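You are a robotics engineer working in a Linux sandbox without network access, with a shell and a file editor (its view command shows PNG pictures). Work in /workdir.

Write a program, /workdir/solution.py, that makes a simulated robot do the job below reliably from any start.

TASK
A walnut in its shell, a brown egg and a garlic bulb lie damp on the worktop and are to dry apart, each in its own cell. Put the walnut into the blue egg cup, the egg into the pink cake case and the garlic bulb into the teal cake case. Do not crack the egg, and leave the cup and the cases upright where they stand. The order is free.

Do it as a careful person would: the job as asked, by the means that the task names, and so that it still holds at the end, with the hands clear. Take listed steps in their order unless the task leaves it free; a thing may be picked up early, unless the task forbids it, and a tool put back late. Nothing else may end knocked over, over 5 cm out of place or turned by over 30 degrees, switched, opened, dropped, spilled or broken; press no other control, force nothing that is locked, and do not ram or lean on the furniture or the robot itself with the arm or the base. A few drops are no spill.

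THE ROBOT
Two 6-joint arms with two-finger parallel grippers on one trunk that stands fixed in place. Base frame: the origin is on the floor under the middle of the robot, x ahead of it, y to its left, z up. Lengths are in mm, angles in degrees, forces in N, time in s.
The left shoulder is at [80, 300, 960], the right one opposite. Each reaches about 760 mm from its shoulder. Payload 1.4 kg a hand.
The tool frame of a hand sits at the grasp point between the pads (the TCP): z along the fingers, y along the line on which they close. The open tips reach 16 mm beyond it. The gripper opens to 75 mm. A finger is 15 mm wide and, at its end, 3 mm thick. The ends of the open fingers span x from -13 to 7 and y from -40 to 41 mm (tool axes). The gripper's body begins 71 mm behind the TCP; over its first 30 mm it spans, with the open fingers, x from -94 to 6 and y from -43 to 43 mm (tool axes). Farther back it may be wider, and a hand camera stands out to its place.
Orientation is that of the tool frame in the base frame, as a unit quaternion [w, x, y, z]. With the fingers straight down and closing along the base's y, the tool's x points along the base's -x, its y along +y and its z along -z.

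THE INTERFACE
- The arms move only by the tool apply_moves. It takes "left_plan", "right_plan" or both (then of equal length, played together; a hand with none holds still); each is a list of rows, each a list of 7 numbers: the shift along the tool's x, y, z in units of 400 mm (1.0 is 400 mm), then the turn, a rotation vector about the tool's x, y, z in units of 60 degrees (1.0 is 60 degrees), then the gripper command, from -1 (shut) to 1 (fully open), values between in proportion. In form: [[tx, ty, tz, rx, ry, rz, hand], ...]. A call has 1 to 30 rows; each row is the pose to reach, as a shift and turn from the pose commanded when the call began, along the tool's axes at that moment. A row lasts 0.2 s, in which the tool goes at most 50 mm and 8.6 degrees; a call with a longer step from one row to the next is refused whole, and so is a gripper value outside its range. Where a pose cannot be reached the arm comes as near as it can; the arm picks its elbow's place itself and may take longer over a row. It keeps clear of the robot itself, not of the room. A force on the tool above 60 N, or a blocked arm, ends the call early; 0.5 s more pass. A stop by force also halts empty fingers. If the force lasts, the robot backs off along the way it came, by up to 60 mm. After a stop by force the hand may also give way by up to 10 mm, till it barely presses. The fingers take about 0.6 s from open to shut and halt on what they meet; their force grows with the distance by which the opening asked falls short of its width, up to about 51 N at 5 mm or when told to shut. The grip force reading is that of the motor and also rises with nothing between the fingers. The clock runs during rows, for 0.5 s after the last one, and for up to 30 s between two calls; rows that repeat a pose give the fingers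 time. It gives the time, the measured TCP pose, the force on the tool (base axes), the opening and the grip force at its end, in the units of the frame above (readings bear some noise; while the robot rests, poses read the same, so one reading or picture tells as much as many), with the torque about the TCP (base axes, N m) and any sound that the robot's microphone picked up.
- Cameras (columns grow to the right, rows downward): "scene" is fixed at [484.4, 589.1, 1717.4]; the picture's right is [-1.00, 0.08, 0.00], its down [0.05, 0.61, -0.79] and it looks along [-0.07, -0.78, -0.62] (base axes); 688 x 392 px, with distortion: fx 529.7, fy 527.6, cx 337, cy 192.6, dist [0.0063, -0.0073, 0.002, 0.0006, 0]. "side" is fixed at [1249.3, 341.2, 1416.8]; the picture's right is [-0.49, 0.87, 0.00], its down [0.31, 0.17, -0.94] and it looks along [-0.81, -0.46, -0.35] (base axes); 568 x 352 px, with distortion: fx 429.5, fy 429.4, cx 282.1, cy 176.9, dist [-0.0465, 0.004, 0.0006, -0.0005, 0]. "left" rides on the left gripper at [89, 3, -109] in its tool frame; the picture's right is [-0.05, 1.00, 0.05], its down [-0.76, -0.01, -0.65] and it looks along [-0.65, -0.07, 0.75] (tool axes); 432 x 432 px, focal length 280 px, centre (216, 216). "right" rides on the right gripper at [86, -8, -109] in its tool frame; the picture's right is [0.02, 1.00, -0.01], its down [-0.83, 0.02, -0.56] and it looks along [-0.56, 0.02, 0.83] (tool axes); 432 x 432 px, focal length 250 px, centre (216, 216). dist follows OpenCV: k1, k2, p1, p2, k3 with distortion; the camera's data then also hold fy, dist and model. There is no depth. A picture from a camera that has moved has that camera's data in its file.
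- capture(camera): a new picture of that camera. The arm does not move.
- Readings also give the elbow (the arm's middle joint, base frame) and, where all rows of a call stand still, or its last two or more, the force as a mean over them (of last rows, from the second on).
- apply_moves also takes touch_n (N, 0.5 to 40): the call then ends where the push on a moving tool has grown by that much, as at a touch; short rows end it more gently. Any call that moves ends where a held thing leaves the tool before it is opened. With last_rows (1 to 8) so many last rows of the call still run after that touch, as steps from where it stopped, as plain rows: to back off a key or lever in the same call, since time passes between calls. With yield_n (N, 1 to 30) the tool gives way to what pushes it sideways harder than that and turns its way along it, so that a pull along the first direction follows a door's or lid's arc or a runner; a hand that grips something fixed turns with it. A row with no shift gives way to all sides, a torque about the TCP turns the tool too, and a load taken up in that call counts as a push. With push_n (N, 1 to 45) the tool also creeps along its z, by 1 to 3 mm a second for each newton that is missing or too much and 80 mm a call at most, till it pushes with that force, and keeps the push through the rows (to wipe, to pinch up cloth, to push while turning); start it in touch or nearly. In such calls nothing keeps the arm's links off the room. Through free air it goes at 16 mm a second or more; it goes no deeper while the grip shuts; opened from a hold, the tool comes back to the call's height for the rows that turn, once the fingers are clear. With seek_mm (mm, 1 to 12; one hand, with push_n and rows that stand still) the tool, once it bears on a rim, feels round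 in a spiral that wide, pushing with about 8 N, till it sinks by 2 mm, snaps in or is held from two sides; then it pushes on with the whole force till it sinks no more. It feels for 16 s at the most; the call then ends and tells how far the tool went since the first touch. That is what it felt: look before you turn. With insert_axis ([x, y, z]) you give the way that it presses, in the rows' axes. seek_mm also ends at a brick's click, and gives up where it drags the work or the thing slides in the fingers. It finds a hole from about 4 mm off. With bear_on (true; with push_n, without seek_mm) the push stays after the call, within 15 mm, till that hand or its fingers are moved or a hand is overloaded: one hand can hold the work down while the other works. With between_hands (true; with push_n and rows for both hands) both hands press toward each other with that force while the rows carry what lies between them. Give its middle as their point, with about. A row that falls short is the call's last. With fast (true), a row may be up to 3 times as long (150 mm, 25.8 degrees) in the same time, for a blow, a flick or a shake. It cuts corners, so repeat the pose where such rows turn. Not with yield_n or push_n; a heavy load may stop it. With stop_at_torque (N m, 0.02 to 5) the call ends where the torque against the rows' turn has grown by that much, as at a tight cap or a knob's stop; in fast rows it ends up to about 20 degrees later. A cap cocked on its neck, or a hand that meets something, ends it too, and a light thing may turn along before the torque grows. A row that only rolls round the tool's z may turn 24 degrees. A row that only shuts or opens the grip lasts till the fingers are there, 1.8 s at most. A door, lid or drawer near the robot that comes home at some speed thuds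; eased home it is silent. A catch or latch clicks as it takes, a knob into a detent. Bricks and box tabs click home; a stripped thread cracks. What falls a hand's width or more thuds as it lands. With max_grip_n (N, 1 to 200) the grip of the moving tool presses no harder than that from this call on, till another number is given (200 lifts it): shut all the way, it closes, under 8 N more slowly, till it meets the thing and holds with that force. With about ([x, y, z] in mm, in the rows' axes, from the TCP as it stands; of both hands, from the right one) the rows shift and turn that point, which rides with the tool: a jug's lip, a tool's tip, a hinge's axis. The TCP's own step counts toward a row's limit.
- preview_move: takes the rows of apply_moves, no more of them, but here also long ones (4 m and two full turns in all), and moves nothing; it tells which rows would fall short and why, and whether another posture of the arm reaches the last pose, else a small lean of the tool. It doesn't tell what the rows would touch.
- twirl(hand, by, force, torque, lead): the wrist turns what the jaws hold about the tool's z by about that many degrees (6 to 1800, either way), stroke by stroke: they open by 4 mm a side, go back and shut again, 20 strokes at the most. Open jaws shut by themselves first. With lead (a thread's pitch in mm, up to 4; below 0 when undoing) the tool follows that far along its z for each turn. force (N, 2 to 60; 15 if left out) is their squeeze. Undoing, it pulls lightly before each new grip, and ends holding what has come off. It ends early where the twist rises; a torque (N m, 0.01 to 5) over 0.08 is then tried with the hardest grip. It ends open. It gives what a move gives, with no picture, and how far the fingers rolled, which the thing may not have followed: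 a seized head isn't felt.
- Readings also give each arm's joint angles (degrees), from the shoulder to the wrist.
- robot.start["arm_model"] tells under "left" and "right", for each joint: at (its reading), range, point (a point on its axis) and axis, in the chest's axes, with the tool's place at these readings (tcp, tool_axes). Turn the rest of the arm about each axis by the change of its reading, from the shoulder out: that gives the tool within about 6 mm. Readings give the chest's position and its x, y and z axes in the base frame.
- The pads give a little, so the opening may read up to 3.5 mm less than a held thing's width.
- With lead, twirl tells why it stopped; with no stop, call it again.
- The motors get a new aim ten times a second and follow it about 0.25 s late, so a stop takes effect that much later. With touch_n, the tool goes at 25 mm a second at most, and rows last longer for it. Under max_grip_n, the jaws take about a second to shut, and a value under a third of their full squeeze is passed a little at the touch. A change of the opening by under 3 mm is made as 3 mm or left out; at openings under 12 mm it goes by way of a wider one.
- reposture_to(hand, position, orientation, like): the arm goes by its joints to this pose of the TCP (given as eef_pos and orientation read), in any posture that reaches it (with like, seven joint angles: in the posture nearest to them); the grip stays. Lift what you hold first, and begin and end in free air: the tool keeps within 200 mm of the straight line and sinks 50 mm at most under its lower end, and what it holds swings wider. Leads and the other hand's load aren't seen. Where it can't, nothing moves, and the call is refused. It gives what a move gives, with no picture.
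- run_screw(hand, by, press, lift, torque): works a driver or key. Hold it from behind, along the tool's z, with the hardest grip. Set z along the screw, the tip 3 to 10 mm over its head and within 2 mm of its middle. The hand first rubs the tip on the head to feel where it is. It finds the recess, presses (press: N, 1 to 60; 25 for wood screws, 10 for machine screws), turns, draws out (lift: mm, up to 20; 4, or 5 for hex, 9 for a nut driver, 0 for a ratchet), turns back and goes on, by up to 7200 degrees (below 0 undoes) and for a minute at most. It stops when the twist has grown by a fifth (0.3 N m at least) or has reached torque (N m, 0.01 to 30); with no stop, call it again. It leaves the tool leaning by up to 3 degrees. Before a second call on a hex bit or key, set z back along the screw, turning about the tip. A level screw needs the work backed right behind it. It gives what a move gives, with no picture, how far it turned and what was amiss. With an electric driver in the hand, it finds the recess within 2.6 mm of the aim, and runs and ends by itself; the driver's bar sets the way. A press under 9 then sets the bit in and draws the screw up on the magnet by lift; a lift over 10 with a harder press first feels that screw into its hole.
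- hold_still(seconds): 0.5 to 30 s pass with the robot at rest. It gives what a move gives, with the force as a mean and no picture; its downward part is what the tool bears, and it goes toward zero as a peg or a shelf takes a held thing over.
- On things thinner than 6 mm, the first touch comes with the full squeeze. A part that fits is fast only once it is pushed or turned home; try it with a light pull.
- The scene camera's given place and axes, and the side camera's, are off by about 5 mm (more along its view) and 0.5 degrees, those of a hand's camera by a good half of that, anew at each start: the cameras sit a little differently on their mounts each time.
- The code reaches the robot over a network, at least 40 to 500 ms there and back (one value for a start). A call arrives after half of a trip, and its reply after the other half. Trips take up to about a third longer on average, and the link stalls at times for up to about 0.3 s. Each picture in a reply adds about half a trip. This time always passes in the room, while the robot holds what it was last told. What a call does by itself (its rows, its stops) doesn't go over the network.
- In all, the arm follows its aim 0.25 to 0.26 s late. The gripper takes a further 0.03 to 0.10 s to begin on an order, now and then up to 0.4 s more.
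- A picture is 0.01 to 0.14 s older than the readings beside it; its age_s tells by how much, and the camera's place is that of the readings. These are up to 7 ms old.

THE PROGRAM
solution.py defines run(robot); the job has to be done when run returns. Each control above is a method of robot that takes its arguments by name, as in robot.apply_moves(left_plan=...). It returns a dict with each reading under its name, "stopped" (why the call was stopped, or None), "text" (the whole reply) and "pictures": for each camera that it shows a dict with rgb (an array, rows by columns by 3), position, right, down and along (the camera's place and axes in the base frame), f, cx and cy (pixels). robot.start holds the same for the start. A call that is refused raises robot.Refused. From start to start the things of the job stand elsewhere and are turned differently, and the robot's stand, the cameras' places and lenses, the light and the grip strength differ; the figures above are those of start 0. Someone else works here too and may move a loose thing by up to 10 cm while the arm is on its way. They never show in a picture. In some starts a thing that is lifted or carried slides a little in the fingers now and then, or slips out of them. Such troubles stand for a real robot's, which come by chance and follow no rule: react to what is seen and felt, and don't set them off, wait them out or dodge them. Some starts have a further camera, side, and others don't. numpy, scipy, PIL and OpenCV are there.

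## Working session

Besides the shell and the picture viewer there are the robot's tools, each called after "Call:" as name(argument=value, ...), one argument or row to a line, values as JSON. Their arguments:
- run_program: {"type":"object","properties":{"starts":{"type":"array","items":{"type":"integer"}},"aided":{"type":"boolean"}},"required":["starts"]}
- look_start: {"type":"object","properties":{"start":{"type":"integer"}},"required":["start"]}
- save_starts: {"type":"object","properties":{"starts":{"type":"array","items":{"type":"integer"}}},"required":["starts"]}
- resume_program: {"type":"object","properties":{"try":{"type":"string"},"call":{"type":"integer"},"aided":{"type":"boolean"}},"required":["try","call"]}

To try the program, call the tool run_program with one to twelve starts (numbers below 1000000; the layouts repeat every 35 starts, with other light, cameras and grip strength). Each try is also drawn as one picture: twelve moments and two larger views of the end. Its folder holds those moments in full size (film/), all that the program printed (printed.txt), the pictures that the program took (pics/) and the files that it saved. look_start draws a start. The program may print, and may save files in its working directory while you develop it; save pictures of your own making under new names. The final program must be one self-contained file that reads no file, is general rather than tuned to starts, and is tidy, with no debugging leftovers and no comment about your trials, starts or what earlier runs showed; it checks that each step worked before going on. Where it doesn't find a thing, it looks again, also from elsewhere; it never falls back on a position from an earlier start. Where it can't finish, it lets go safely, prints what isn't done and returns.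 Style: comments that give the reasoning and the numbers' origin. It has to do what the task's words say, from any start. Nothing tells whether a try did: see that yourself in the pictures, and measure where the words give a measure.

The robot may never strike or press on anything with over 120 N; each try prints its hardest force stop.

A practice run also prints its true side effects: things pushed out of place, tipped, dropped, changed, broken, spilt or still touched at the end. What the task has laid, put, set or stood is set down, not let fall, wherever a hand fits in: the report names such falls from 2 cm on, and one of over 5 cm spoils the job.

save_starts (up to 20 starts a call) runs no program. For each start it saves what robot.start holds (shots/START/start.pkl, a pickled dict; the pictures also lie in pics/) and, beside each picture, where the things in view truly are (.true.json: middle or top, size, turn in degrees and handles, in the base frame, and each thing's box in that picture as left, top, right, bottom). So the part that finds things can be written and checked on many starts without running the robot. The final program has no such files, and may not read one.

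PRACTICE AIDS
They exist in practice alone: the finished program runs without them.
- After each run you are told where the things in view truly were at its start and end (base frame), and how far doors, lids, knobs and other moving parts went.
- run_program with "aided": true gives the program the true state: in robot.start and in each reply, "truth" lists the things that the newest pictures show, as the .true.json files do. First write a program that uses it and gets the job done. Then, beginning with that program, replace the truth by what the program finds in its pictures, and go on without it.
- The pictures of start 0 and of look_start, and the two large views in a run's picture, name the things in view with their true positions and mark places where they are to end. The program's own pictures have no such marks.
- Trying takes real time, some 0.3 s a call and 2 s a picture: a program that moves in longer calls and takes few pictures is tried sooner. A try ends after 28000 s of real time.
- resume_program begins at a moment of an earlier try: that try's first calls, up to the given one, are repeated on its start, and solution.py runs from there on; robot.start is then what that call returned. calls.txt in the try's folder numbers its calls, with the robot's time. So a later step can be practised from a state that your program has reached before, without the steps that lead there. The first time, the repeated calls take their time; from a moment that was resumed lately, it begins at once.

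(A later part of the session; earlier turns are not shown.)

```bash
cd /workdir && cat src/10_things.py src/20_arm.py src/50_plan.py
```

```text
import copy
from dataclasses import dataclass

import cv2
import numpy as np
from scipy import linalg, ndimage
from scipy.spatial.transform import Rotation

UP = np.array([0.0, 0.0, 1.0])
HANDS = ("left", "right")
CAMERAS = ("scene", "side", *HANDS)

# ------------------------------------------------------------------ things

JOBS = {"walnut": "blue cup", "egg": "pink case", "garlic": "teal case"}
# Nominal sizes; each thing's own scale is fitted from the pictures. The loose
# things are ellipsoids (half length, half width, half height), the cells are
# stacks of circles (radius, height over the worktop).
HALF_AXES = {"egg": (27.0, 20.8, 20.0), "walnut": (17.0, 14.3, 14.1),
             "garlic": (21.2, 21.2, 20.3)}
CASE = ((21.6, 0.5), (31.7, 28.5))
CIRCLES = {"pink case": CASE, "teal case": CASE,
           "blue cup": ((18.6, 0.5), (20.9, 24.0), (22.1, 46.3))}
NAMES = (*CIRCLES, *HALF_AXES)  # the least mistakable first
# Colour against the white worktop, in the plane of log(R/G) and log(G/B),
# which cancels cast and exposure: hue, its tolerance (degrees), least chroma.
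COLOURS = {"walnut": (63, 24, 0.25), "egg": (38, 27, 0.18),
           "blue cup": (-128, 32, 0.22), "pink case": (-22, 30, 0.22),
           "teal case": (180, 25, 0.45)}
# Where a thing's middle goes between the pads: 8 to 10 mm behind the tips, so
# that it hangs well into its cell while the tips are still above the rim.
GRIP_POINT = {"walnut": (-1, 0, 8), "egg": (-1, 0, 6), "garlic": (-1, 0, 6)}
GRIP_FORCE = 16  # over twenty times an egg's weight, and half of what cracks it
LET_GO = 7.0  # the pads give by 1 mm, and the opening changes in steps of 3 mm or more


def length(v):
    return np.linalg.norm(v, axis=-1)


def unit(v):
    return v / np.maximum(length(v), 1e-9)[..., None]


def disc(radius, step):
    """A grid of level offsets that fills a circle."""
    steps = step * np.arange(-(radius // step), radius // step + 1)
    grid = np.stack(np.meshgrid(steps, steps, [0.0]), -1).reshape(-1, 3)
    return grid[length(grid) <= radius]


def turn(rotation_vector):
    """Rotation matrices of rotation vectors in degrees."""
    return Rotation.from_rotvec(rotation_vector, degrees=True).as_matrix()


def turn_of(matrix):
    return Rotation.from_matrix(matrix).as_rotvec(degrees=True)


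def half_height(name):
    return HALF_AXES[name][2] if name in HALF_AXES else CIRCLES[name][-1][1] / 2


def extent(name, directions, oval=(0.0, 0.0)):
    """How far the thing reaches from its middle along unit directions.

    oval is the cosine and sine of twice the long axis's heading. In this form
    the heading enters linearly, and (0, 0) stands for a heading not yet known.
    """
    x, y, z = np.moveaxis(directions, -1, 0)
    if name in CIRCLES:
        return np.max([r * np.hypot(x, y) + (h - half_height(name)) * z
                       for r, h in CIRCLES[name]], axis=0)
    a, b, c = np.square(HALF_AXES[name])
    lengthwise = oval[0] * (x * x - y * y) + oval[1] * 2 * x * y
    return np.sqrt(np.abs((a + b) / 2 * (x * x + y * y) + (a - b) / 2 * lengthwise + c * z * z))


# -------------------------------------------------------- the arm's geometry

# Links as robot.start["arm_model"] gives them. The last two joint axes cross
# at WRIST (tool frame), so the inverse kinematics has a closed form.
SHOULDER_OUT, UPPER_ARM, FOREARM, FOREARM_BEND, WRIST_LINK = 20.0, 264.0, 252.25, 13.76, 74.0
WRIST = np.array([-44.0, 0.0, -166.3])
PIVOT = {"left": np.array([60.0, 300.0, 960.0]), "right": np.array([60.0, -300.0, 960.0])}
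# Swing, shoulder, elbow (from straight on), wrist pitch, wrist yaw, roll.
JOINT_LOW = np.array([-148.0, -88.0, FOREARM_BEND + 4, -88.0, -88.0, -118.0])
JOINT_HIGH = np.array([148.0, 118.0, 175.0, 88.0, 88.0, 118.0])
LEAST_BEND = 10.0  # a straighter elbow gains under 2 mm, and its angle goes wild
OPEN = 75.0


def attitude(azimuth, tilt, roll):
    """Tool axes: fingers tilted from straight down toward an azimuth, then rolled."""
    angles = np.stack(np.broadcast_arrays(azimuth, 180.0 - np.asarray(tilt), roll), -1)
    return Rotation.from_euler("ZYZ", angles, degrees=True).as_matrix()


def forward(hand, joints):
    """TCP places and tool axes for rows of joint angles."""
    swing, shoulder, elbow, pitch, yaw, roll = np.atleast_2d(joints).T
    lean = shoulder + elbow + pitch
    links = np.radians([shoulder, shoulder + elbow - FOREARM_BEND, lean])
    lengths = np.array([UPPER_ARM, FOREARM, WRIST_LINK])
    plane = turn(swing[:, None] * UP)
    in_plane = np.stack([SHOULDER_OUT + lengths @ np.sin(links), 0 * swing, lengths @ np.cos(links)], -1)
    axes = plane @ Rotation.from_euler("YXZ", np.c_[lean, yaw, roll], degrees=True).as_matrix()
    return PIVOT[hand] + np.einsum("nij,nj->ni", plane, in_plane) - axes @ WRIST, axes


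def inverse(hand, places, axes, least_bend=0.0):
    """Joint angles for rows of poses, and by how many mm the arm is too short."""
    axes = np.reshape(axes, (-1, 3, 3))
    wrist = places + axes @ WRIST - PIVOT[hand]
    swing = np.degrees(np.arctan2(wrist[:, 1], wrist[:, 0]))
    m = turn(-swing[:, None] * UP) @ axes
    lean = np.arctan2(m[:, 0, 2], m[:, 2, 2]) % (2 * np.pi)
    yaw, roll = -np.arcsin(np.clip(m[:, 1, 2], -1, 1)), np.arctan2(m[:, 1, 0], m[:, 1, 1])
    out = np.hypot(wrist[:, 0], wrist[:, 1]) - SHOULDER_OUT - WRIST_LINK * np.sin(lean)
    up = wrist[:, 2] - WRIST_LINK * np.cos(lean)
    cos = (out ** 2 + up ** 2 - UPPER_ARM ** 2 - FOREARM ** 2) / (2 * UPPER_ARM * FOREARM)
    bend = np.maximum(np.arccos(np.clip(cos, -1, 1)), np.radians(least_bend))
    span = FOREARM * np.sin(bend), UPPER_ARM + FOREARM * np.cos(bend)
    shoulder = np.arctan2(out, up) - np.arctan2(*span)
    elbow = bend + np.radians(FOREARM_BEND)
    joints = np.c_[swing, np.degrees([shoulder, elbow, lean - shoulder - elbow, yaw, roll]).T]
    return joints, np.hypot(out, up) - np.hypot(*span)


# A finger is a wedge: (z, least x, greatest x, thickness) of its sections in
# the tool frame, from the data sheet and its outline in the hand camera.
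FINGER = np.array([(16, -5, 7, 3.5), (0, -16, 7, 4.5), (-16, -27, 7, 6.5),
                   (-38, -43, 8, 16.0), (-62, -60, 9, 25.0)])


def finger_corners(side, opening):
    """Corners of the sections of one finger (side -1 or 1): sections x 4 x 3."""
    return np.array([[(x, side * (opening / 2 + t), z) for x in (low, high) for t in (0, thickness)]
                     for z, low, high, thickness in FINGER])


# ------------------------------------------------------------------ planning

# Bounds of the azimuth (from straight outward), tilt and roll. Leaning outward
# keeps the hand's body on the robot's side, away from what stands at the wall.
ATTITUDES = [(-60, 60), (5, 85), (-115, 115)]
READY = 55.0  # the open tips clear the egg's top from this far out
LIFT = 11.0  # things are carried low: an egg hardly survives a fall of 25 mm
RANDOM = np.random.default_rng(0)


class Setback(Exception):
    """A step did not work out; the message says what was seen or felt."""


def minimise(cost, bounds, start=None, count=1500):
    """Random search of a box, then ever closer round the best choices."""
    low, high = np.transpose(bounds)
    choices = RANDOM.uniform(low, high, (count, len(low))) if start is None else start[None]
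    for spread in np.geomspace(0.15 if start is None else 0.04, 0.006, 10):
        best = choices[np.argsort(cost(choices))[:8]]
        nudges = RANDOM.normal(size=(count // 6, len(low))) * spread * (high - low)
        choices = np.vstack([best, np.clip(RANDOM.choice(best, len(nudges)) + nudges, low, high)])
    return choices[np.argmin(cost(choices))]


def lack(value, least):
    return np.maximum(least - value, 0)


def rotate(axes, vectors):
    return (axes @ vectors[..., None])[..., 0]


def slope(axes):
    """By how many degrees the pads lean from upright."""
    return np.degrees(np.arcsin(np.abs(axes[..., 2, 1])))


def way_out(axes):
    """Half up, half back along the fingers, and parallel to the pads."""
    return rotate(axes, unit((axes[..., 2, :] - UP) * [1, 0, 1]))


def way_up(axes):
    """The steepest way parallel to the pads, for one mm of height."""
    way = rotate(axes, axes[..., 2, :] * [1, 0, 1])
    return way / np.maximum(way[..., 2:], 0.1)


def hand_spheres(lens, lens_axes):
    """Spheres that cover a hand: centre in the tool frame, radius, side of the finger."""
    corners = finger_corners(1, 0)
    edges = [np.linspace(corners[k], corners[k + 1], count, endpoint=False).reshape(-1, 3)
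             for k, count in enumerate((2, 2, 2, 1))]
    finger = [(np.concatenate(edges), 0), (np.linspace((-84, 13, -62), (-3, 13, -62), 5), 15)]
    parts = [(points * [1, side, 1], radius, side) for points, radius in finger for side in (-1, 1)]
    parts += [(np.linspace((x, -34, -78), (x, 34, -78), 4), 12, 0) for x in (-85, -3)]
    # The wrist, the camera's bracket, and the camera, a cube of about 23 mm.
    parts += [(np.linspace((WRIST[0], 0, -105), WRIST, 3), 33, 0),
              (np.linspace((-5, 0, -115), lens, 5, endpoint=False), 9, 0),
              ([lens - 12 * lens_axes[:, 2]], 17.5, 0)]
    return np.array([(*point, radius, side) for points, radius, side in parts for point in points])


@dataclass
class Aim:
    """A hand pose tied to a thing: offset (tool frame) goes to shift from its foot."""
    name: str
    shift: np.ndarray
    axes: np.ndarray
    offset: np.ndarray
    choice: np.ndarray
    width: float = OPEN  # the opening at the pose itself
    play: float = 0.0  # what each finger stands wider on the way in

    @property
    def opening(self):
        return np.minimum(self.width + 2 * self.play, OPEN)

    def pose(self, world, up=0.0):
        return world.foot(self.name) + self.shift - rotate(self.axes, self.offset) + up * UP, self.axes

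    def approach(self, world, out):
        """A pose on the way in, 3 mm higher than the opened lower finger needs."""
        hover = 3 + self.play * np.abs(self.axes[..., 2, 1])
        return self.pose(world)[0] + hover[..., None] * way_up(self.axes) + out * way_out(self.axes), self.axes


@dataclass
class Load:
    """A held thing: its middle in the tool frame, and the tool's axes when it was gripped."""
    name: str
    offset: np.ndarray
    axes: np.ndarray
    oval: np.ndarray

    def spheres(self):
        """One sphere at each end, in the form of hand_spheres."""
        half_length, _, radius = HALF_AXES[self.name]
        heading = np.arctan2(self.oval[1], self.oval[0]) / 2
        end = (half_length - radius) * np.array([np.cos(heading), np.sin(heading), 0]) @ self.axes
        return [(*(self.offset + sign * end), radius, 0) for sign in (-1, 1)]


class Planner:
    """Chooses one arm's poses and paths. It reckons in true poses, not readings."""

    def __init__(self, world, hand):
        self.world, self.hand = world, hand

    def readings(self, places, axes):
        """The joint readings that give these poses, and how many mm the arm lacks."""
        joints, short = inverse(self.hand, places - self.world.shift(self.hand), axes, LEAST_BEND)
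        return joints - self.world.error(self.hand, joints - self.world.error(self.hand, joints)), short

    def nearest(self, places, axes):
        return np.clip(self.readings(places, axes)[0], JOINT_LOW, JOINT_HIGH)

    def strain(self, places, axes):
        """By how many mm and degrees poses are out of range; 2 degrees are kept for friction."""
        joints, short = self.readings(places, axes)
        return short + (lack(joints, JOINT_LOW + 2) + lack(JOINT_HIGH - 2, joints)).sum(1)

    def spheres(self, places, axes, opening, load=None):
        places, axes = np.reshape(places, (-1, 3)), np.reshape(axes, (-1, 3, 3))
        spheres = np.vstack([hand_spheres(*self.world.mounts[self.hand]), *(load.spheres() if load else [])])
        local = spheres[:, :3] + np.multiply.outer(opening, spheres[:, 4:] * [0, 0.5, 0])
        points = places[:, None] + local @ axes.transpose(0, 2, 1)
        # The forearm lies above the line from the wrist to the shoulder.
        wrist = places + axes @ WRIST
        forearm = wrist[:, None] + np.array([[50], [100], [150]]) * unit(PIVOT[self.hand] - wrist)[:, None]
        return np.hstack([points, forearm]), np.append(spheres[:, 3], [33, 33, 33])

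    def gaps(self, places, axes, opening, load=None, ignore=None):
        """The hand's least distances from the worktop and from the things on it.

        A cell counts as solid: fingers that open inside it wedge there.
        """
        world = self.world
        points, radii = self.spheres(places, axes, opening, load)
        x, y, z = np.moveaxis(points - world.table * UP, -1, 0).astype(np.float32, order="C")
        nearest = np.full(z.shape, 1e3, np.float32)
        for name in set(world.stays) - {ignore}:
            size = CIRCLES[name][-1] if name in CIRCLES else (HALF_AXES[name][0], 2 * half_height(name))
            (radius, top), foot = np.float32(world.scale(name) * np.array(size)), np.float32(world.foot(name))
            # What lies in a cell stands up to 20 mm over its rim.
            side, above = np.sqrt((x - foot[0]) ** 2 + (y - foot[1]) ** 2) - radius, z - top - 20 * world.filled(name)
            gap = np.where((side > 0) & (above > 0), np.sqrt(side ** 2 + above ** 2), np.maximum(side, above))
            nearest = np.minimum(nearest, gap)
        return np.array([(z - radii).min(1), (nearest - radii).min(1)])

    def aim(self, name, shift, offset, choice):
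        x, y, _ = (self.world.foot(name) + shift - PIVOT[self.hand]).T
        azimuth, tilt, roll = choice[..., :3].T
        return Aim(name, shift, attitude(np.degrees(np.arctan2(y, x)) + azimuth, tilt, roll), offset, choice)

    def outward(self, name):
        return unit((self.world.foot(name) - PIVOT[self.hand]) * [1, 1, 0])

    def awkwardness(self, aim):
        """Costs: high for being out of range, small for a stretched elbow and an odd attitude."""
        pose = aim.pose(self.world)
        bend = self.readings(*pose)[0][:, 2] - FOREARM_BEND
        return (20 * self.strain(*pose) + self.strain(*aim.approach(self.world, READY)) + (lack(bend, 30) / 15) ** 2
                + (((aim.choice[:, :3] - [0, 32, 0]) / [30, 25, 70]) ** 2).sum(1))

    def look(self, name, margin, azimuth=0.0):
        """A steep view of the thing from 240 mm, with the hand margin mm clear of everything."""
        def aim_of(choice):
            return self.aim(name, half_height(name) * UP, choice[..., 3:], choice)

        def cost(choices):
            aim = aim_of(choices)
            sight = rotate(aim.axes, aim.offset - self.world.mounts[self.hand][0])
            return (self.awkwardness(aim) + lack(self.gaps(*aim.pose(self.world), OPEN).min(0), margin)
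                    + ((choices[:, 0] - azimuth) / 10) ** 2 + lack(choices[:, 1], 28)
                    + ((length(sight) - 240) / 40) ** 2 + 8 * unit(sight)[:, 2])

        return aim_of(minimise(cost, ATTITUDES + [(-10, 15), (0, 0), (80, 200)]))

    def room(self, aim):
        """The least gaps to the worktop and to the other things, at the aim and on the way in."""
        gaps = [self.gaps(*aim.approach(self.world, out), aim.opening, ignore=aim.name) for out in (0, 25, READY)]
        return np.min([*gaps, self.gaps(*aim.pose(self.world), aim.width, ignore=aim.name)], axis=0)

    def checked(self, aim):
        """Refuse an aim that is merely the least bad one."""
        if self.strain(*aim.pose(self.world)) > 8:
            raise Setback(f"the {aim.name} is beyond the {self.hand} arm's reach")
        if self.room(aim).min() < -2:
            raise Setback(f"there is no room for the hand at the {aim.name}")
        return aim

    def grasp(self, thing, earlier=None):
        """A grip across the thing's short axis.

        Far out the hand has to lie flat and roll to keep its camera off the
        worktop. The thing is then held by the pads' lower corners; that it
        sits short of their ends matters most, lest it be squeezed out of reach.
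        """
        world = self.world

        def aim_of(choice):
            aim = self.aim(thing, world.middle(thing) - world.foot(thing), choice[..., 3:6], choice)
            aim.width, aim.play = world.width(thing, aim.axes[..., 1]), choice[..., 6]
            return aim

        def cost(choices):
            aim = aim_of(choices)
            above, beside = self.room(aim)
            return (self.awkwardness(aim) + 2 * lack(above, 3) + 30 * lack(above, 0)
                    + lack(beside, 16) + 3 * lack(beside, 9) + 20 * lack(beside, 2)
                    + (slope(aim.axes) / 14) ** 2 + 10 * aim.width / HALF_AXES[thing][1] + 50 / aim.play
                    + length((aim.offset - GRIP_POINT[thing]) / [2.2, 1, 1]) ** 2)

        bounds = ATTITUDES + [(-5, 11), (0, 0), (2, 17), (4, 11)]
        return self.checked(aim_of(minimise(cost, bounds, earlier and earlier.choice)))

    def release(self, load, cell, width, earlier=None):
        """The lowest pose over the cell's middle with the fingers 2.5 mm above its rim."""
        rim = 2 * half_height(cell) * self.world.scale(cell)

        def aim_of(choice):
            aim = self.aim(cell, choice[..., 3:4] * UP - choice[..., 4:] * self.outward(cell), load.offset, choice)
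            # From between leaning pads the thing rolls off the lower one, by 5 mm at 30 degrees.
            aim.shift = aim.shift - 12 * aim.axes[..., 2, 1:2] * aim.axes[..., 1] * [1, 1, 0]
            aim.width = width + LET_GO
            return aim

        def cost(choices):
            aim = aim_of(choices)
            height, short = choices[:, 3:].T
            points, radii = self.spheres(*aim.pose(self.world), aim.width)
            tips = points[:, radii == 0, 2].min(1) - self.world.table - rim
            gap = np.minimum(tips, self.gaps(*aim.pose(self.world), aim.width).min(0))
            return (self.awkwardness(aim) + 8 * lack(gap, 2.5) + lack(self.room(aim)[1], 14)
                    + lack(choices[:, 1], 28) + lack(34, choices[:, 1]) / 8 + (slope(aim.axes) / 26) ** 4
                    + height / 2 + (short / 2.5) ** 2)

        bounds = ATTITUDES + [(rim + 6, rim + 38), (0, 8)]
        return self.checked(aim_of(minimise(cost, bounds, earlier and earlier.choice)))

    def rest(self, load, middle, width):
        """A pose that sets the load down near middle, within easy reach and with room all round."""
        world, anchor = self.world, next(iter(self.world.stays))

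        def aim_of(choice):
            aim = self.aim(anchor, (middle + choice[..., 3:] - world.foot(anchor)) * [1, 1, 0], load.offset, choice)
            depth = world.scale(load.name) * extent(load.name, aim.axes[..., 2, :] @ load.axes.T, load.oval)
            aim.shift = aim.shift + (depth[..., None] + 1) * UP
            return aim

        def cost(choices):
            aim = aim_of(choices)
            spots = world.foot(anchor) + aim.shift
            above, beside = self.gaps(*aim.pose(world), width + LET_GO)
            return (self.awkwardness(aim) + 3 * lack(above, 2) + lack(beside, 45) / 2 + world.astray(spots)
                    + (slope(aim.axes) / 10) ** 2 + lack(570, length(spots - PIVOT[self.hand])) / 10
                    + length(choices[:, 3:]) / 25)

        return aim_of(minimise(cost, ATTITUDES + [(-220, 220), (-220, 220), (0, 0)]))

    def path(self, start, end, opening, load, margin):
        """Joint waypoints from one reading to another.

        The empty hand goes over what stands in its way; a load stays low and
        rather goes round.
        """
        line = np.linspace(start, end, 25)
        straight, axes = self.world.tool_poses(self.hand, line)
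        aside = np.sin(np.linspace(0, np.pi, 25))[:, None] * unit(np.cross(straight[-1] - straight[0], UP))
        ends = self.gaps(straight[[0, -1]], axes[[0, -1]], opening, load)
        margins = np.array([[LIFT if load else margin], [margin]])

        def track(bend):
            places = straight + bend * aside
            # A degree of turn moves the camera by 1.5 mm.
            steps = length(np.diff(places[:, :2], axis=0)) + 1.5 * length(line[1, 3:] - line[0, 3:])
            run = np.r_[0, np.cumsum(steps)]
            apart = np.abs(run - run[:, None])
            # The margins grow from what the two ends have.
            wanted = np.minimum((ends[..., None] - 0.5 + 0.4 * apart[[0, -1]]).min(1), margins)
            if load:
                places[1:-1, 2] = self.world.table + half_height(load.name)
            for _ in range(50):
                poses = self.world.tool_poses(self.hand, self.nearest(places, axes))
                crowded = lack(self.gaps(*poses, opening, load), wanted).max(0)[1:-1]
                if not crowded.any():
                    break
                places[1:-1, 2] += np.where(crowded > 0, np.maximum(crowded, 2), 0)
            places[:, 2] = (places[:, 2] - 0.9 * apart).max(1)  # ramps instead of steps
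            high = lack(self.world.table + 45, places[1:, 2])
            return steps @ (1 + high / 4 + self.world.astray(places[1:])), places

        tracks = map(track, (0, 35, -35, 70, -70, 110, -110) if load else [0])
        return np.vstack([self.nearest(min(tracks, key=lambda found: found[0])[1], axes), end])
```

```bash
cd /workdir && cat src/60_move.py src/70_job.py
```

```text
# -------------------------------------------------------------------- moving

class Arm:
    """Moves one arm, works its gripper and looks through its camera."""

    def __init__(self, robot, world, hand):
        self.robot, self.world, self.hand = robot, world, hand
        self.plan = Planner(world, hand)
        self.note(robot.start)
        self.command, self.home_swing = self.joints, self.joints[0]
        self.opening, self.load = OPEN, None
        view = View(hand, robot.start["pictures"][hand])
        (place,), (axes,) = forward(hand, self.joints)
        self.given_mount = world.mounts[hand] = (view.origin - place) @ axes, axes.T @ view.axes
        self.mount_errors = []

    def note(self, reply):
        axes = Rotation.from_quat(np.roll(reply[self.hand + "_orientation"], -1)).as_matrix()
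        self.joints = inverse(self.hand, np.array(reply[self.hand + "_eef_pos"]), axes)[0][0]
        self.width, self.elbow = reply[self.hand + "_gripper_width"], reply[self.hand + "_elbow"]

    def pose(self):
        """Where the tool truly is, as far as the map can tell."""
        (place,), (axes,) = self.world.tool_poses(self.hand, self.joints)
        return place, axes

    def play(self, path, **options):
        """Command these joint angles, one set to a row."""
        for first in range(0, len(path), 30):
            part = np.clip(path[first:first + 30], JOINT_LOW, JOINT_HIGH)
            places, axes = forward(self.hand, np.vstack([self.command, part]))
            rows = np.c_[(places[1:] - places[0]) @ axes[0] / 400, turn_of(axes[0].T @ axes[1:]) / 60,
                         np.full(len(part), 2 * self.opening / OPEN - 1)]
            reply = self.robot.apply_moves(**{self.hand + "_plan": rows.tolist()}, **options)
            self.note(reply)
            self.command = self.joints if reply["stopped"] else part[-1]
            if reply["stopped"]:
                raise Setback(f"the {self.hand} arm stopped: {reply['stopped']}")

    def follow(self, waypoints, step):
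        """Go through joint waypoints at up to step mm and 7 degrees a row."""
        corners = np.vstack([self.command, waypoints])
        fine = np.vstack([corners[:1], *(np.linspace(a, b, 21)[1:] for a, b in zip(corners, corners[1:]))])
        places, axes = forward(self.hand, fine)
        turns = turn_of(axes[1:] @ axes[:-1].transpose(0, 2, 1))
        clock = np.r_[0, np.cumsum(np.maximum(length(np.diff(places, axis=0)) / step, length(turns) / 7))]
        ticks = np.linspace(0, clock[-1], int(clock[-1]) + 2)[1:]
        self.play(np.transpose([np.interp(ticks, clock, angles) for angles in fine.T]))

    def travel(self, pose, margin=14.0, stay_low=False):
        """Go to a pose clear of what stands in the way; with stay_low, only up to the last climb."""
        end = self.plan.nearest(*pose)[0]
        path = self.plan.path(self.joints, end, max(self.width, self.opening), self.load, margin)
        if stay_low:
            heights = forward(self.hand, path)[0][:, 2]
            path = path[:np.flatnonzero(heights < heights.min() + 5)[-1] + 1]
        # The shoulder makes up for its own friction, the elbow's and the arm's
        # sag, which together would cost up to 10 mm of height.
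        path[:, 1] += np.tanh(np.diff(path, axis=0, prepend=[self.joints])[:, 1:3] / 0.1) @ [0.68, 0.25] - 0.16
        self.follow(path, 22 if self.load else 35)

    def settle(self, pose, tolerance):
        """Close in on a pose by the readings; gives the distance that is left.

        Friction leaves the tool up to 10 mm to either side of a command, so
        each step covers only 70 % of the way. Each joint that moves adds its
        scatter, so as few move as will do while the tool is within 3 degrees.
        """
        place, axes = pose
        few = np.eye(6)[[0, 1, 3]]
        for count in range(10):
            end, allowed = self.plan.nearest(place, axes)[0], tolerance + 0.25 * count
            read, told, goal = forward(self.hand, [self.joints, self.command, end])[0]
            if read[2] > max(told[2] + 18, goal[2]):
                # So far above its command it bears on something, with some 5 N: press no harder.
                end = self.plan.nearest(place + (read[2] - goal[2]) * way_up(axes), axes)[0]
                goal = forward(self.hand, end)[0][0]
            levers = forward(self.hand, self.joints + few)[0] - read
            angles = np.linalg.lstsq(levers.T, goal - read, rcond=None)[0]
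            step = angles * (np.abs(angles) * length(levers) > allowed / 2) @ few
            askew = end - self.joints - step
            if max(abs(askew[1:4].sum()), *np.abs(askew[4:])) > 3:
                step = end - self.joints
            elif length(goal - read) < allowed:
                break
            self.follow([self.command + 0.7 * step], 14)
        return length(self.pose()[0] - place)

    def back_off(self, distance):
        """Draw the hand out parallel to its pads, so that they brush nothing."""
        place, axes = self.pose()
        if self.settle((place + distance * way_out(axes), axes), 8) > distance / 2:
            raise Setback(f"the {self.hand} hand did not come away")

    def mask(self, view):
        """Mark this arm, as links 45 mm in radius, in a fixed camera's picture."""
        place, axes = self.pose()
        lens = place + axes @ self.given_mount[0]
        chain = np.array([PIVOT[self.hand], self.elbow, place + axes @ WRIST, place - 30 * axes[:, 2], lens])
        for link in zip(chain, chain[1:]):
            view.hide(np.array(link)[:, None] + 45 * np.vstack([np.eye(3), -np.eye(3)]))

    def set_fingers(self, opening, **options):
        self.opening = min(opening, OPEN)
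        self.play([self.command], **options)

    def let_go(self):
        """Open a little and draw out.

        Fingers that bear on a cell's wall would carry it off, so they close
        again by 3 mm first; if they were held up, they open anew higher up.
        """
        opening = self.width + LET_GO
        self.load = self.world.held = None
        for _ in range(3):
            self.set_fingers(opening)
            free = self.width > opening - 1.5
            self.set_fingers(self.width - 3.2)
            if free:
                break
            place, axes = self.pose()
            self.settle((place + 6 * UP, axes), 2)
        self.back_off(50)

    def lay_down(self):
        """The last resort: lower the load on the spot until it bears, and let go."""
        place, axes = self.pose()
        place[2] = self.world.table + half_height(self.load.name) - axes[2] @ self.load.offset
        self.settle((place, axes), 2)
        self.let_go()

    def look(self):
        """Take a picture into the map; gives the names of the things that it shows."""
        world = self.world
        view = View(self.hand, self.robot.capture(camera=self.hand)["pictures"][self.hand])
        lens, lens_axes = self.given_mount
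        axes = view.axes @ lens_axes.T
        place = view.origin - axes @ lens
        self.joints = inverse(self.hand, place, axes)[0][0]
        error = mount_error(view, place, axes, self.width) if self.width > OPEN - 1 else None
        if error is not None:
            self.mount_errors.append(error)
            world.mounts[self.hand] = lens + np.median(self.mount_errors, axis=0), lens_axes
        view.origin = place + axes @ world.mounts[self.hand][0]
        view.hide(place + np.array([(x, y, -64) for x in (-94, 9) for y in (-70, 70)]) @ axes.T)
        view.hide(place + np.array([(9, y, z) for z in (-64, -110) for y in (-70, 70)]) @ axes.T)
        if self.load:
            self.find_load(view)
        for side in (-1, 1):
            sections = place + finger_corners(side, self.width) @ axes.T
            for k in range(len(sections) - 1):
                view.hide(sections[k:k + 2])
        self.view = view
        # Things farther than 380 mm are seen too flat to be of use.
        names = [name for name in world.sought() if name not in world.stays
                 or length(world.middle(name) - view.origin) < 380]
        return world.take_in(view, self.joints, names)

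    def find_load(self, view):
        """Refit where the held thing sits between the pads, and mask it in the picture."""
        load, (lens, lens_axes) = self.load, self.world.mounts[self.hand]
        # Seen as if the hand still stood as at the grip, the thing lies level.
        view.origin, view.axes = load.axes @ lens, load.axes @ lens_axes
        middle, score = search_across(view, load.name, load.axes @ load.offset, 16)
        normals = outline(view, load.name, middle, load.oval) @ view.axes.T if score > 0.3 else []
        if len(normals) >= 5:
            reach = self.world.scale(load.name) * extent(load.name, normals, load.oval)
            misses = normals @ (load.axes @ load.offset - view.origin) + reach
            slopes = normals @ load.axes * [1, 0, 1]
            # The outline tells the distance only weakly, and that of lumpy garlic hardly at all.
            damping = (2.0 if load.name == "garlic" else 0.15) * np.eye(3)
            load.offset = load.offset - np.linalg.solve(slopes.T @ slopes + damping, slopes.T @ misses)
        middle = load.axes @ load.offset
        view.hide(middle + 1.1 * view.rim(load.name, middle, 16, load.oval))
        (view.origin,), (view.axes,) = self.world.camera_poses(self.hand, self.joints[None])


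# ------------------------------------------------------------------- the job

TRIES = 6  # setbacks with one thing before it is given up
FAR = 670.0  # beyond this the hand has to roll, or its camera would meet the worktop


class Job:
    def __init__(self, robot):
        self.robot, self.world = robot, Map()
        self.arms = [Arm(robot, self.world, hand) for hand in HANDS]
        self.fixed = [camera for camera in CAMERAS if camera in robot.start["pictures"] and camera not in HANDS]
        self.busy, self.fetched, self.setbacks = None, set(), dict.fromkeys(JOBS, 0)

    def survey(self, pictures=None):
        """Look through the fixed cameras; gives the things that they show in their cells."""
        world, placed = self.world, set()
        for camera in self.fixed:
            view = View(camera, (pictures or self.robot.capture(camera=camera)["pictures"])[camera])
            for arm in self.arms:
                arm.mask(view)
            world.take_in(view, np.r_[view.origin, turn_of(view.axes)], world.sought())
            placed |= {thing for thing in world.placed if world.shows_placed(view, thing)}
        return placed

    def rise(self, arm):
        """Straight up first: the hands start below the worktop's edge, or in the sink."""
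        place, _ = arm.pose()
        place[2] = max(place[2], self.world.table + 110)
        axes = attitude(arm.home_swing, np.arange(0.0, 60.0, 2.0), 0.0)
        joints, _ = inverse(arm.hand, place, axes)
        arm.follow([joints[np.argmin(arm.plan.strain(place, axes))]], 35)
        self.park(arm)

    def park(self, arm):
        place = PIVOT[arm.hand] + turn(arm.home_swing * UP) @ [235, 0, 75]
        arm.travel((place, attitude(arm.home_swing, 12.0, 0.0)), 30)

    def take(self, arm):
        """Only one arm is out at a time."""
        if self.busy not in (None, arm):
            self.park(self.busy)
        self.busy = arm
        return arm

    def seek(self, name):
        """Find a thing that the map lacks: by the fixed cameras, then by the hands' from high up."""
        if name not in self.world.stays:
            self.take(None)
            self.survey()
        for arm, swing in [(arm, swing) for arm in self.arms[::-1] for swing in (0, 30, -30)]:
            if name in self.world.stays:
                return
            place = PIVOT[arm.hand] + turn(swing * UP) @ [340, 0, 120]
            self.take(arm).travel((place, attitude(swing, 15.0, 0.0)), 30)
            arm.look()
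        if name not in self.world.stays:
            raise Setback(f"the {name} is nowhere to be seen")

    def inspect(self, arm, name):
        """See the thing with the hand camera, or strike it off the map."""
        world, arm.opening = self.world, OPEN
        for azimuth in (0, 25, -25):
            # Until this camera has seen something, the hand may be 35 mm lower than read.
            margin = 30 if arm.hand in world.cameras else 55
            arm.travel(arm.plan.look(name, margin, azimuth).pose(world), margin - 10)
            if name in arm.look():
                return
            self.survey()
        world.refuted.append((name, world.middle(name)))
        del world.stays[name]
        raise Setback(f"the {name} was not where it was expected")

    def pick(self, arm, thing):
        """Grip and lift the thing; tells whether the grip is a sound one."""
        world = self.world
        self.inspect(arm, thing)
        aim = arm.plan.grasp(thing)
        for _ in range(5):
            stay = world.stays[thing]
            arm.travel(aim.approach(world, READY))
            if thing not in arm.look():
                self.inspect(arm, thing)
            moved = world.stays[thing] != stay
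            aim = arm.plan.grasp(thing, None if moved else aim)
            if not moved and length(turn_of(aim.axes @ arm.pose()[1].T)) < 12:
                break
        arm.opening = aim.opening
        arm.settle(aim.approach(world, READY - 10), 8)
        for out in 20, 3:
            before = world.middle(thing)
            arm.settle(aim.approach(world, out), 4)
            arm.look()
            if length(world.middle(thing) - before) > 9:
                raise Setback(f"the {thing} moved as the hand came down")
        left = arm.settle(aim.pose(world), 1.5)
        while left > 3.5 and arm.opening > aim.width + 8:
            # A rolled hand stands on its lower finger, and sinks as that draws in.
            arm.set_fingers(arm.opening - 4.5)
            left = arm.settle(aim.pose(world), 1.5)
        if left > 12:
            raise Setback(f"the hand did not get down to the {thing}")
        arm.set_fingers(0, max_grip_n=GRIP_FORCE)
        if not 0.7 * aim.width < arm.width < aim.width + 8:
            raise Setback(f"the fingers shut to {arm.width:.0f} mm on the {thing}, not to {aim.width:.0f}")
        place, axes = arm.pose()
        arm.load = Load(thing, (world.middle(thing) - place) @ axes * [1, 0, 1], axes, world.oval(thing))
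        # A stretched arm can only rise if it also draws in.
        lift = LIFT * UP - 4 * arm.plan.outward(thing)
        del world.stays[thing]
        world.held = thing
        arm.settle((place + lift, axes), 5)
        arm.look()
        return (slope(axes) < 20 and length(arm.load.offset - GRIP_POINT[thing]) < 5
                and arm.width < 2 * world.scale(thing) * HALF_AXES[thing][1] + 4)

    def set_down(self, arm):
        load, (place, axes) = arm.load, arm.pose()
        aim = arm.plan.rest(load, place + axes @ load.offset, arm.width)
        arm.travel(aim.pose(self.world, up=LIFT - 2))
        arm.settle(aim.pose(self.world), 2)
        place, axes = arm.pose()
        self.world.begin_stay(load.name, place + axes @ load.offset)
        arm.let_go()

    def put(self, arm, cell):
        world, thing = self.world, arm.load.name
        aim = arm.plan.release(arm.load, cell, arm.width)
        for stay_low in (True, False, False, False):
            arm.travel(aim.pose(world, up=12), stay_low=stay_low)
            arm.look()
            aim = arm.plan.release(arm.load, cell, arm.width, aim)
            if length((aim.pose(world)[0] - arm.pose()[0])[:2]) < 15:
                break
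        arm.settle(aim.pose(world, up=7), 3.5)
        if arm.settle(aim.pose(world), 1.5) > 8:
            raise Setback(f"the {thing} did not get down into the {cell}")
        world.placed.add(thing)
        arm.let_go()
        self.confirm(arm, thing)

    def confirm(self, arm, thing):
        """See the thing in its cell with the hand camera, or count it as not placed."""
        world = self.world
        for azimuth in (None, 0, 30):
            if azimuth is not None:
                arm.travel(arm.plan.look(JOBS[thing], 30, azimuth).pose(world))
            arm.look()
            arm.opening = OPEN
            if world.shows_placed(arm.view, thing):
                return
        world.placed.remove(thing)
        raise Setback(f"the {thing} is not seen in the {JOBS[thing]}")

    def distance(self, arm, name):
        return length((self.world.foot(name) - PIVOT[arm.hand])[:2])

    def nearest_arm(self, *names):
        return min(self.arms, key=lambda arm: max(self.distance(arm, name) for name in names))

    def transfer(self, thing):
        cell = JOBS[thing]
        self.seek(cell)
        self.seek(thing)
        arm = self.take(self.nearest_arm(thing, cell))
        self.inspect(arm, cell)
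        if self.pick(arm, thing) or thing in self.fetched:
            self.put(arm, cell)
        else:
            # A poor grip only serves to fetch the thing to where a sound one can be had.
            self.set_down(arm)
            self.fetched.add(thing)

    def recover(self):
        """After a setback: empty the hand, park the arm and look at everything anew."""
        world, arm, lost = self.world, self.busy, None
        if arm is None:
            return
        if arm.load:
            arm.set_fingers(0)
            if arm.width > HALF_AXES[arm.load.name][1]:
                self.set_down(arm)
            else:
                lost, arm.load, world.held = world.held, None, None
        if arm.opening == 0:
            arm.set_fingers(arm.width + 12)
        place, _ = arm.pose()
        if place[2] < world.table + 80:
            arm.back_off(READY)
        arm.opening = OPEN
        if lost and length((place - world.foot(JOBS[lost]))[:2]) < 45:
            # It may have slipped straight into its cell.
            world.placed.add(lost)
            self.attempt(self.confirm, arm, lost)
        self.take(None)
        self.survey()

    def review(self):
        """See that all still lies in its cell: by the fixed cameras or else from close by."""
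        self.take(None)
        for thing in sorted(self.world.placed - self.survey()):
            self.confirm(self.take(self.nearest_arm(JOBS[thing])), thing)
        self.take(None)

    def attempt(self, step, *arguments):
        """Tells whether the step worked, and prints what was amiss."""
        try:
            step(*arguments)
        except (Setback, self.robot.Refused, np.linalg.LinAlgError) as setback:
            print(f"Setback: {setback}.")
            return False
        return True

    def next_thing(self):
        """The nearest thing that is left; but far ones go first, as the wrist
        then lies too low to clear a filled cell."""
        def urgency(thing):
            reach = self.distance(self.nearest_arm(thing), thing) if thing in self.world.stays else FAR
            return self.setbacks[thing], reach <= FAR, reach

        left = [thing for thing in JOBS if thing not in self.world.placed and self.setbacks[thing] < TRIES]
        return min(left, key=urgency, default=None)

    def fill_cells(self):
        while thing := self.next_thing():
            if not self.attempt(self.transfer, thing):
                self.setbacks[thing] += 1
                if not any(self.attempt(self.recover) for _ in range(3)):
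                    if self.busy and self.busy.load:
                        self.busy.lay_down()
                    raise Setback("the arm does not come free")
        self.review()

    def work(self):
        self.attempt(self.survey, self.robot.start["pictures"])
        for arm in self.arms:
            self.attempt(self.rise, arm)
        self.attempt(self.survey)
        # Further rounds mend what the review finds amiss.
        if not any(self.attempt(self.fill_cells) for _ in range(3)):
            self.attempt(self.recover)
        for thing in JOBS:
            if thing not in self.world.placed:
                print(f"Not done: the {thing} is not in the {JOBS[thing]}.")


def run(robot):
    Job(robot).work()
```

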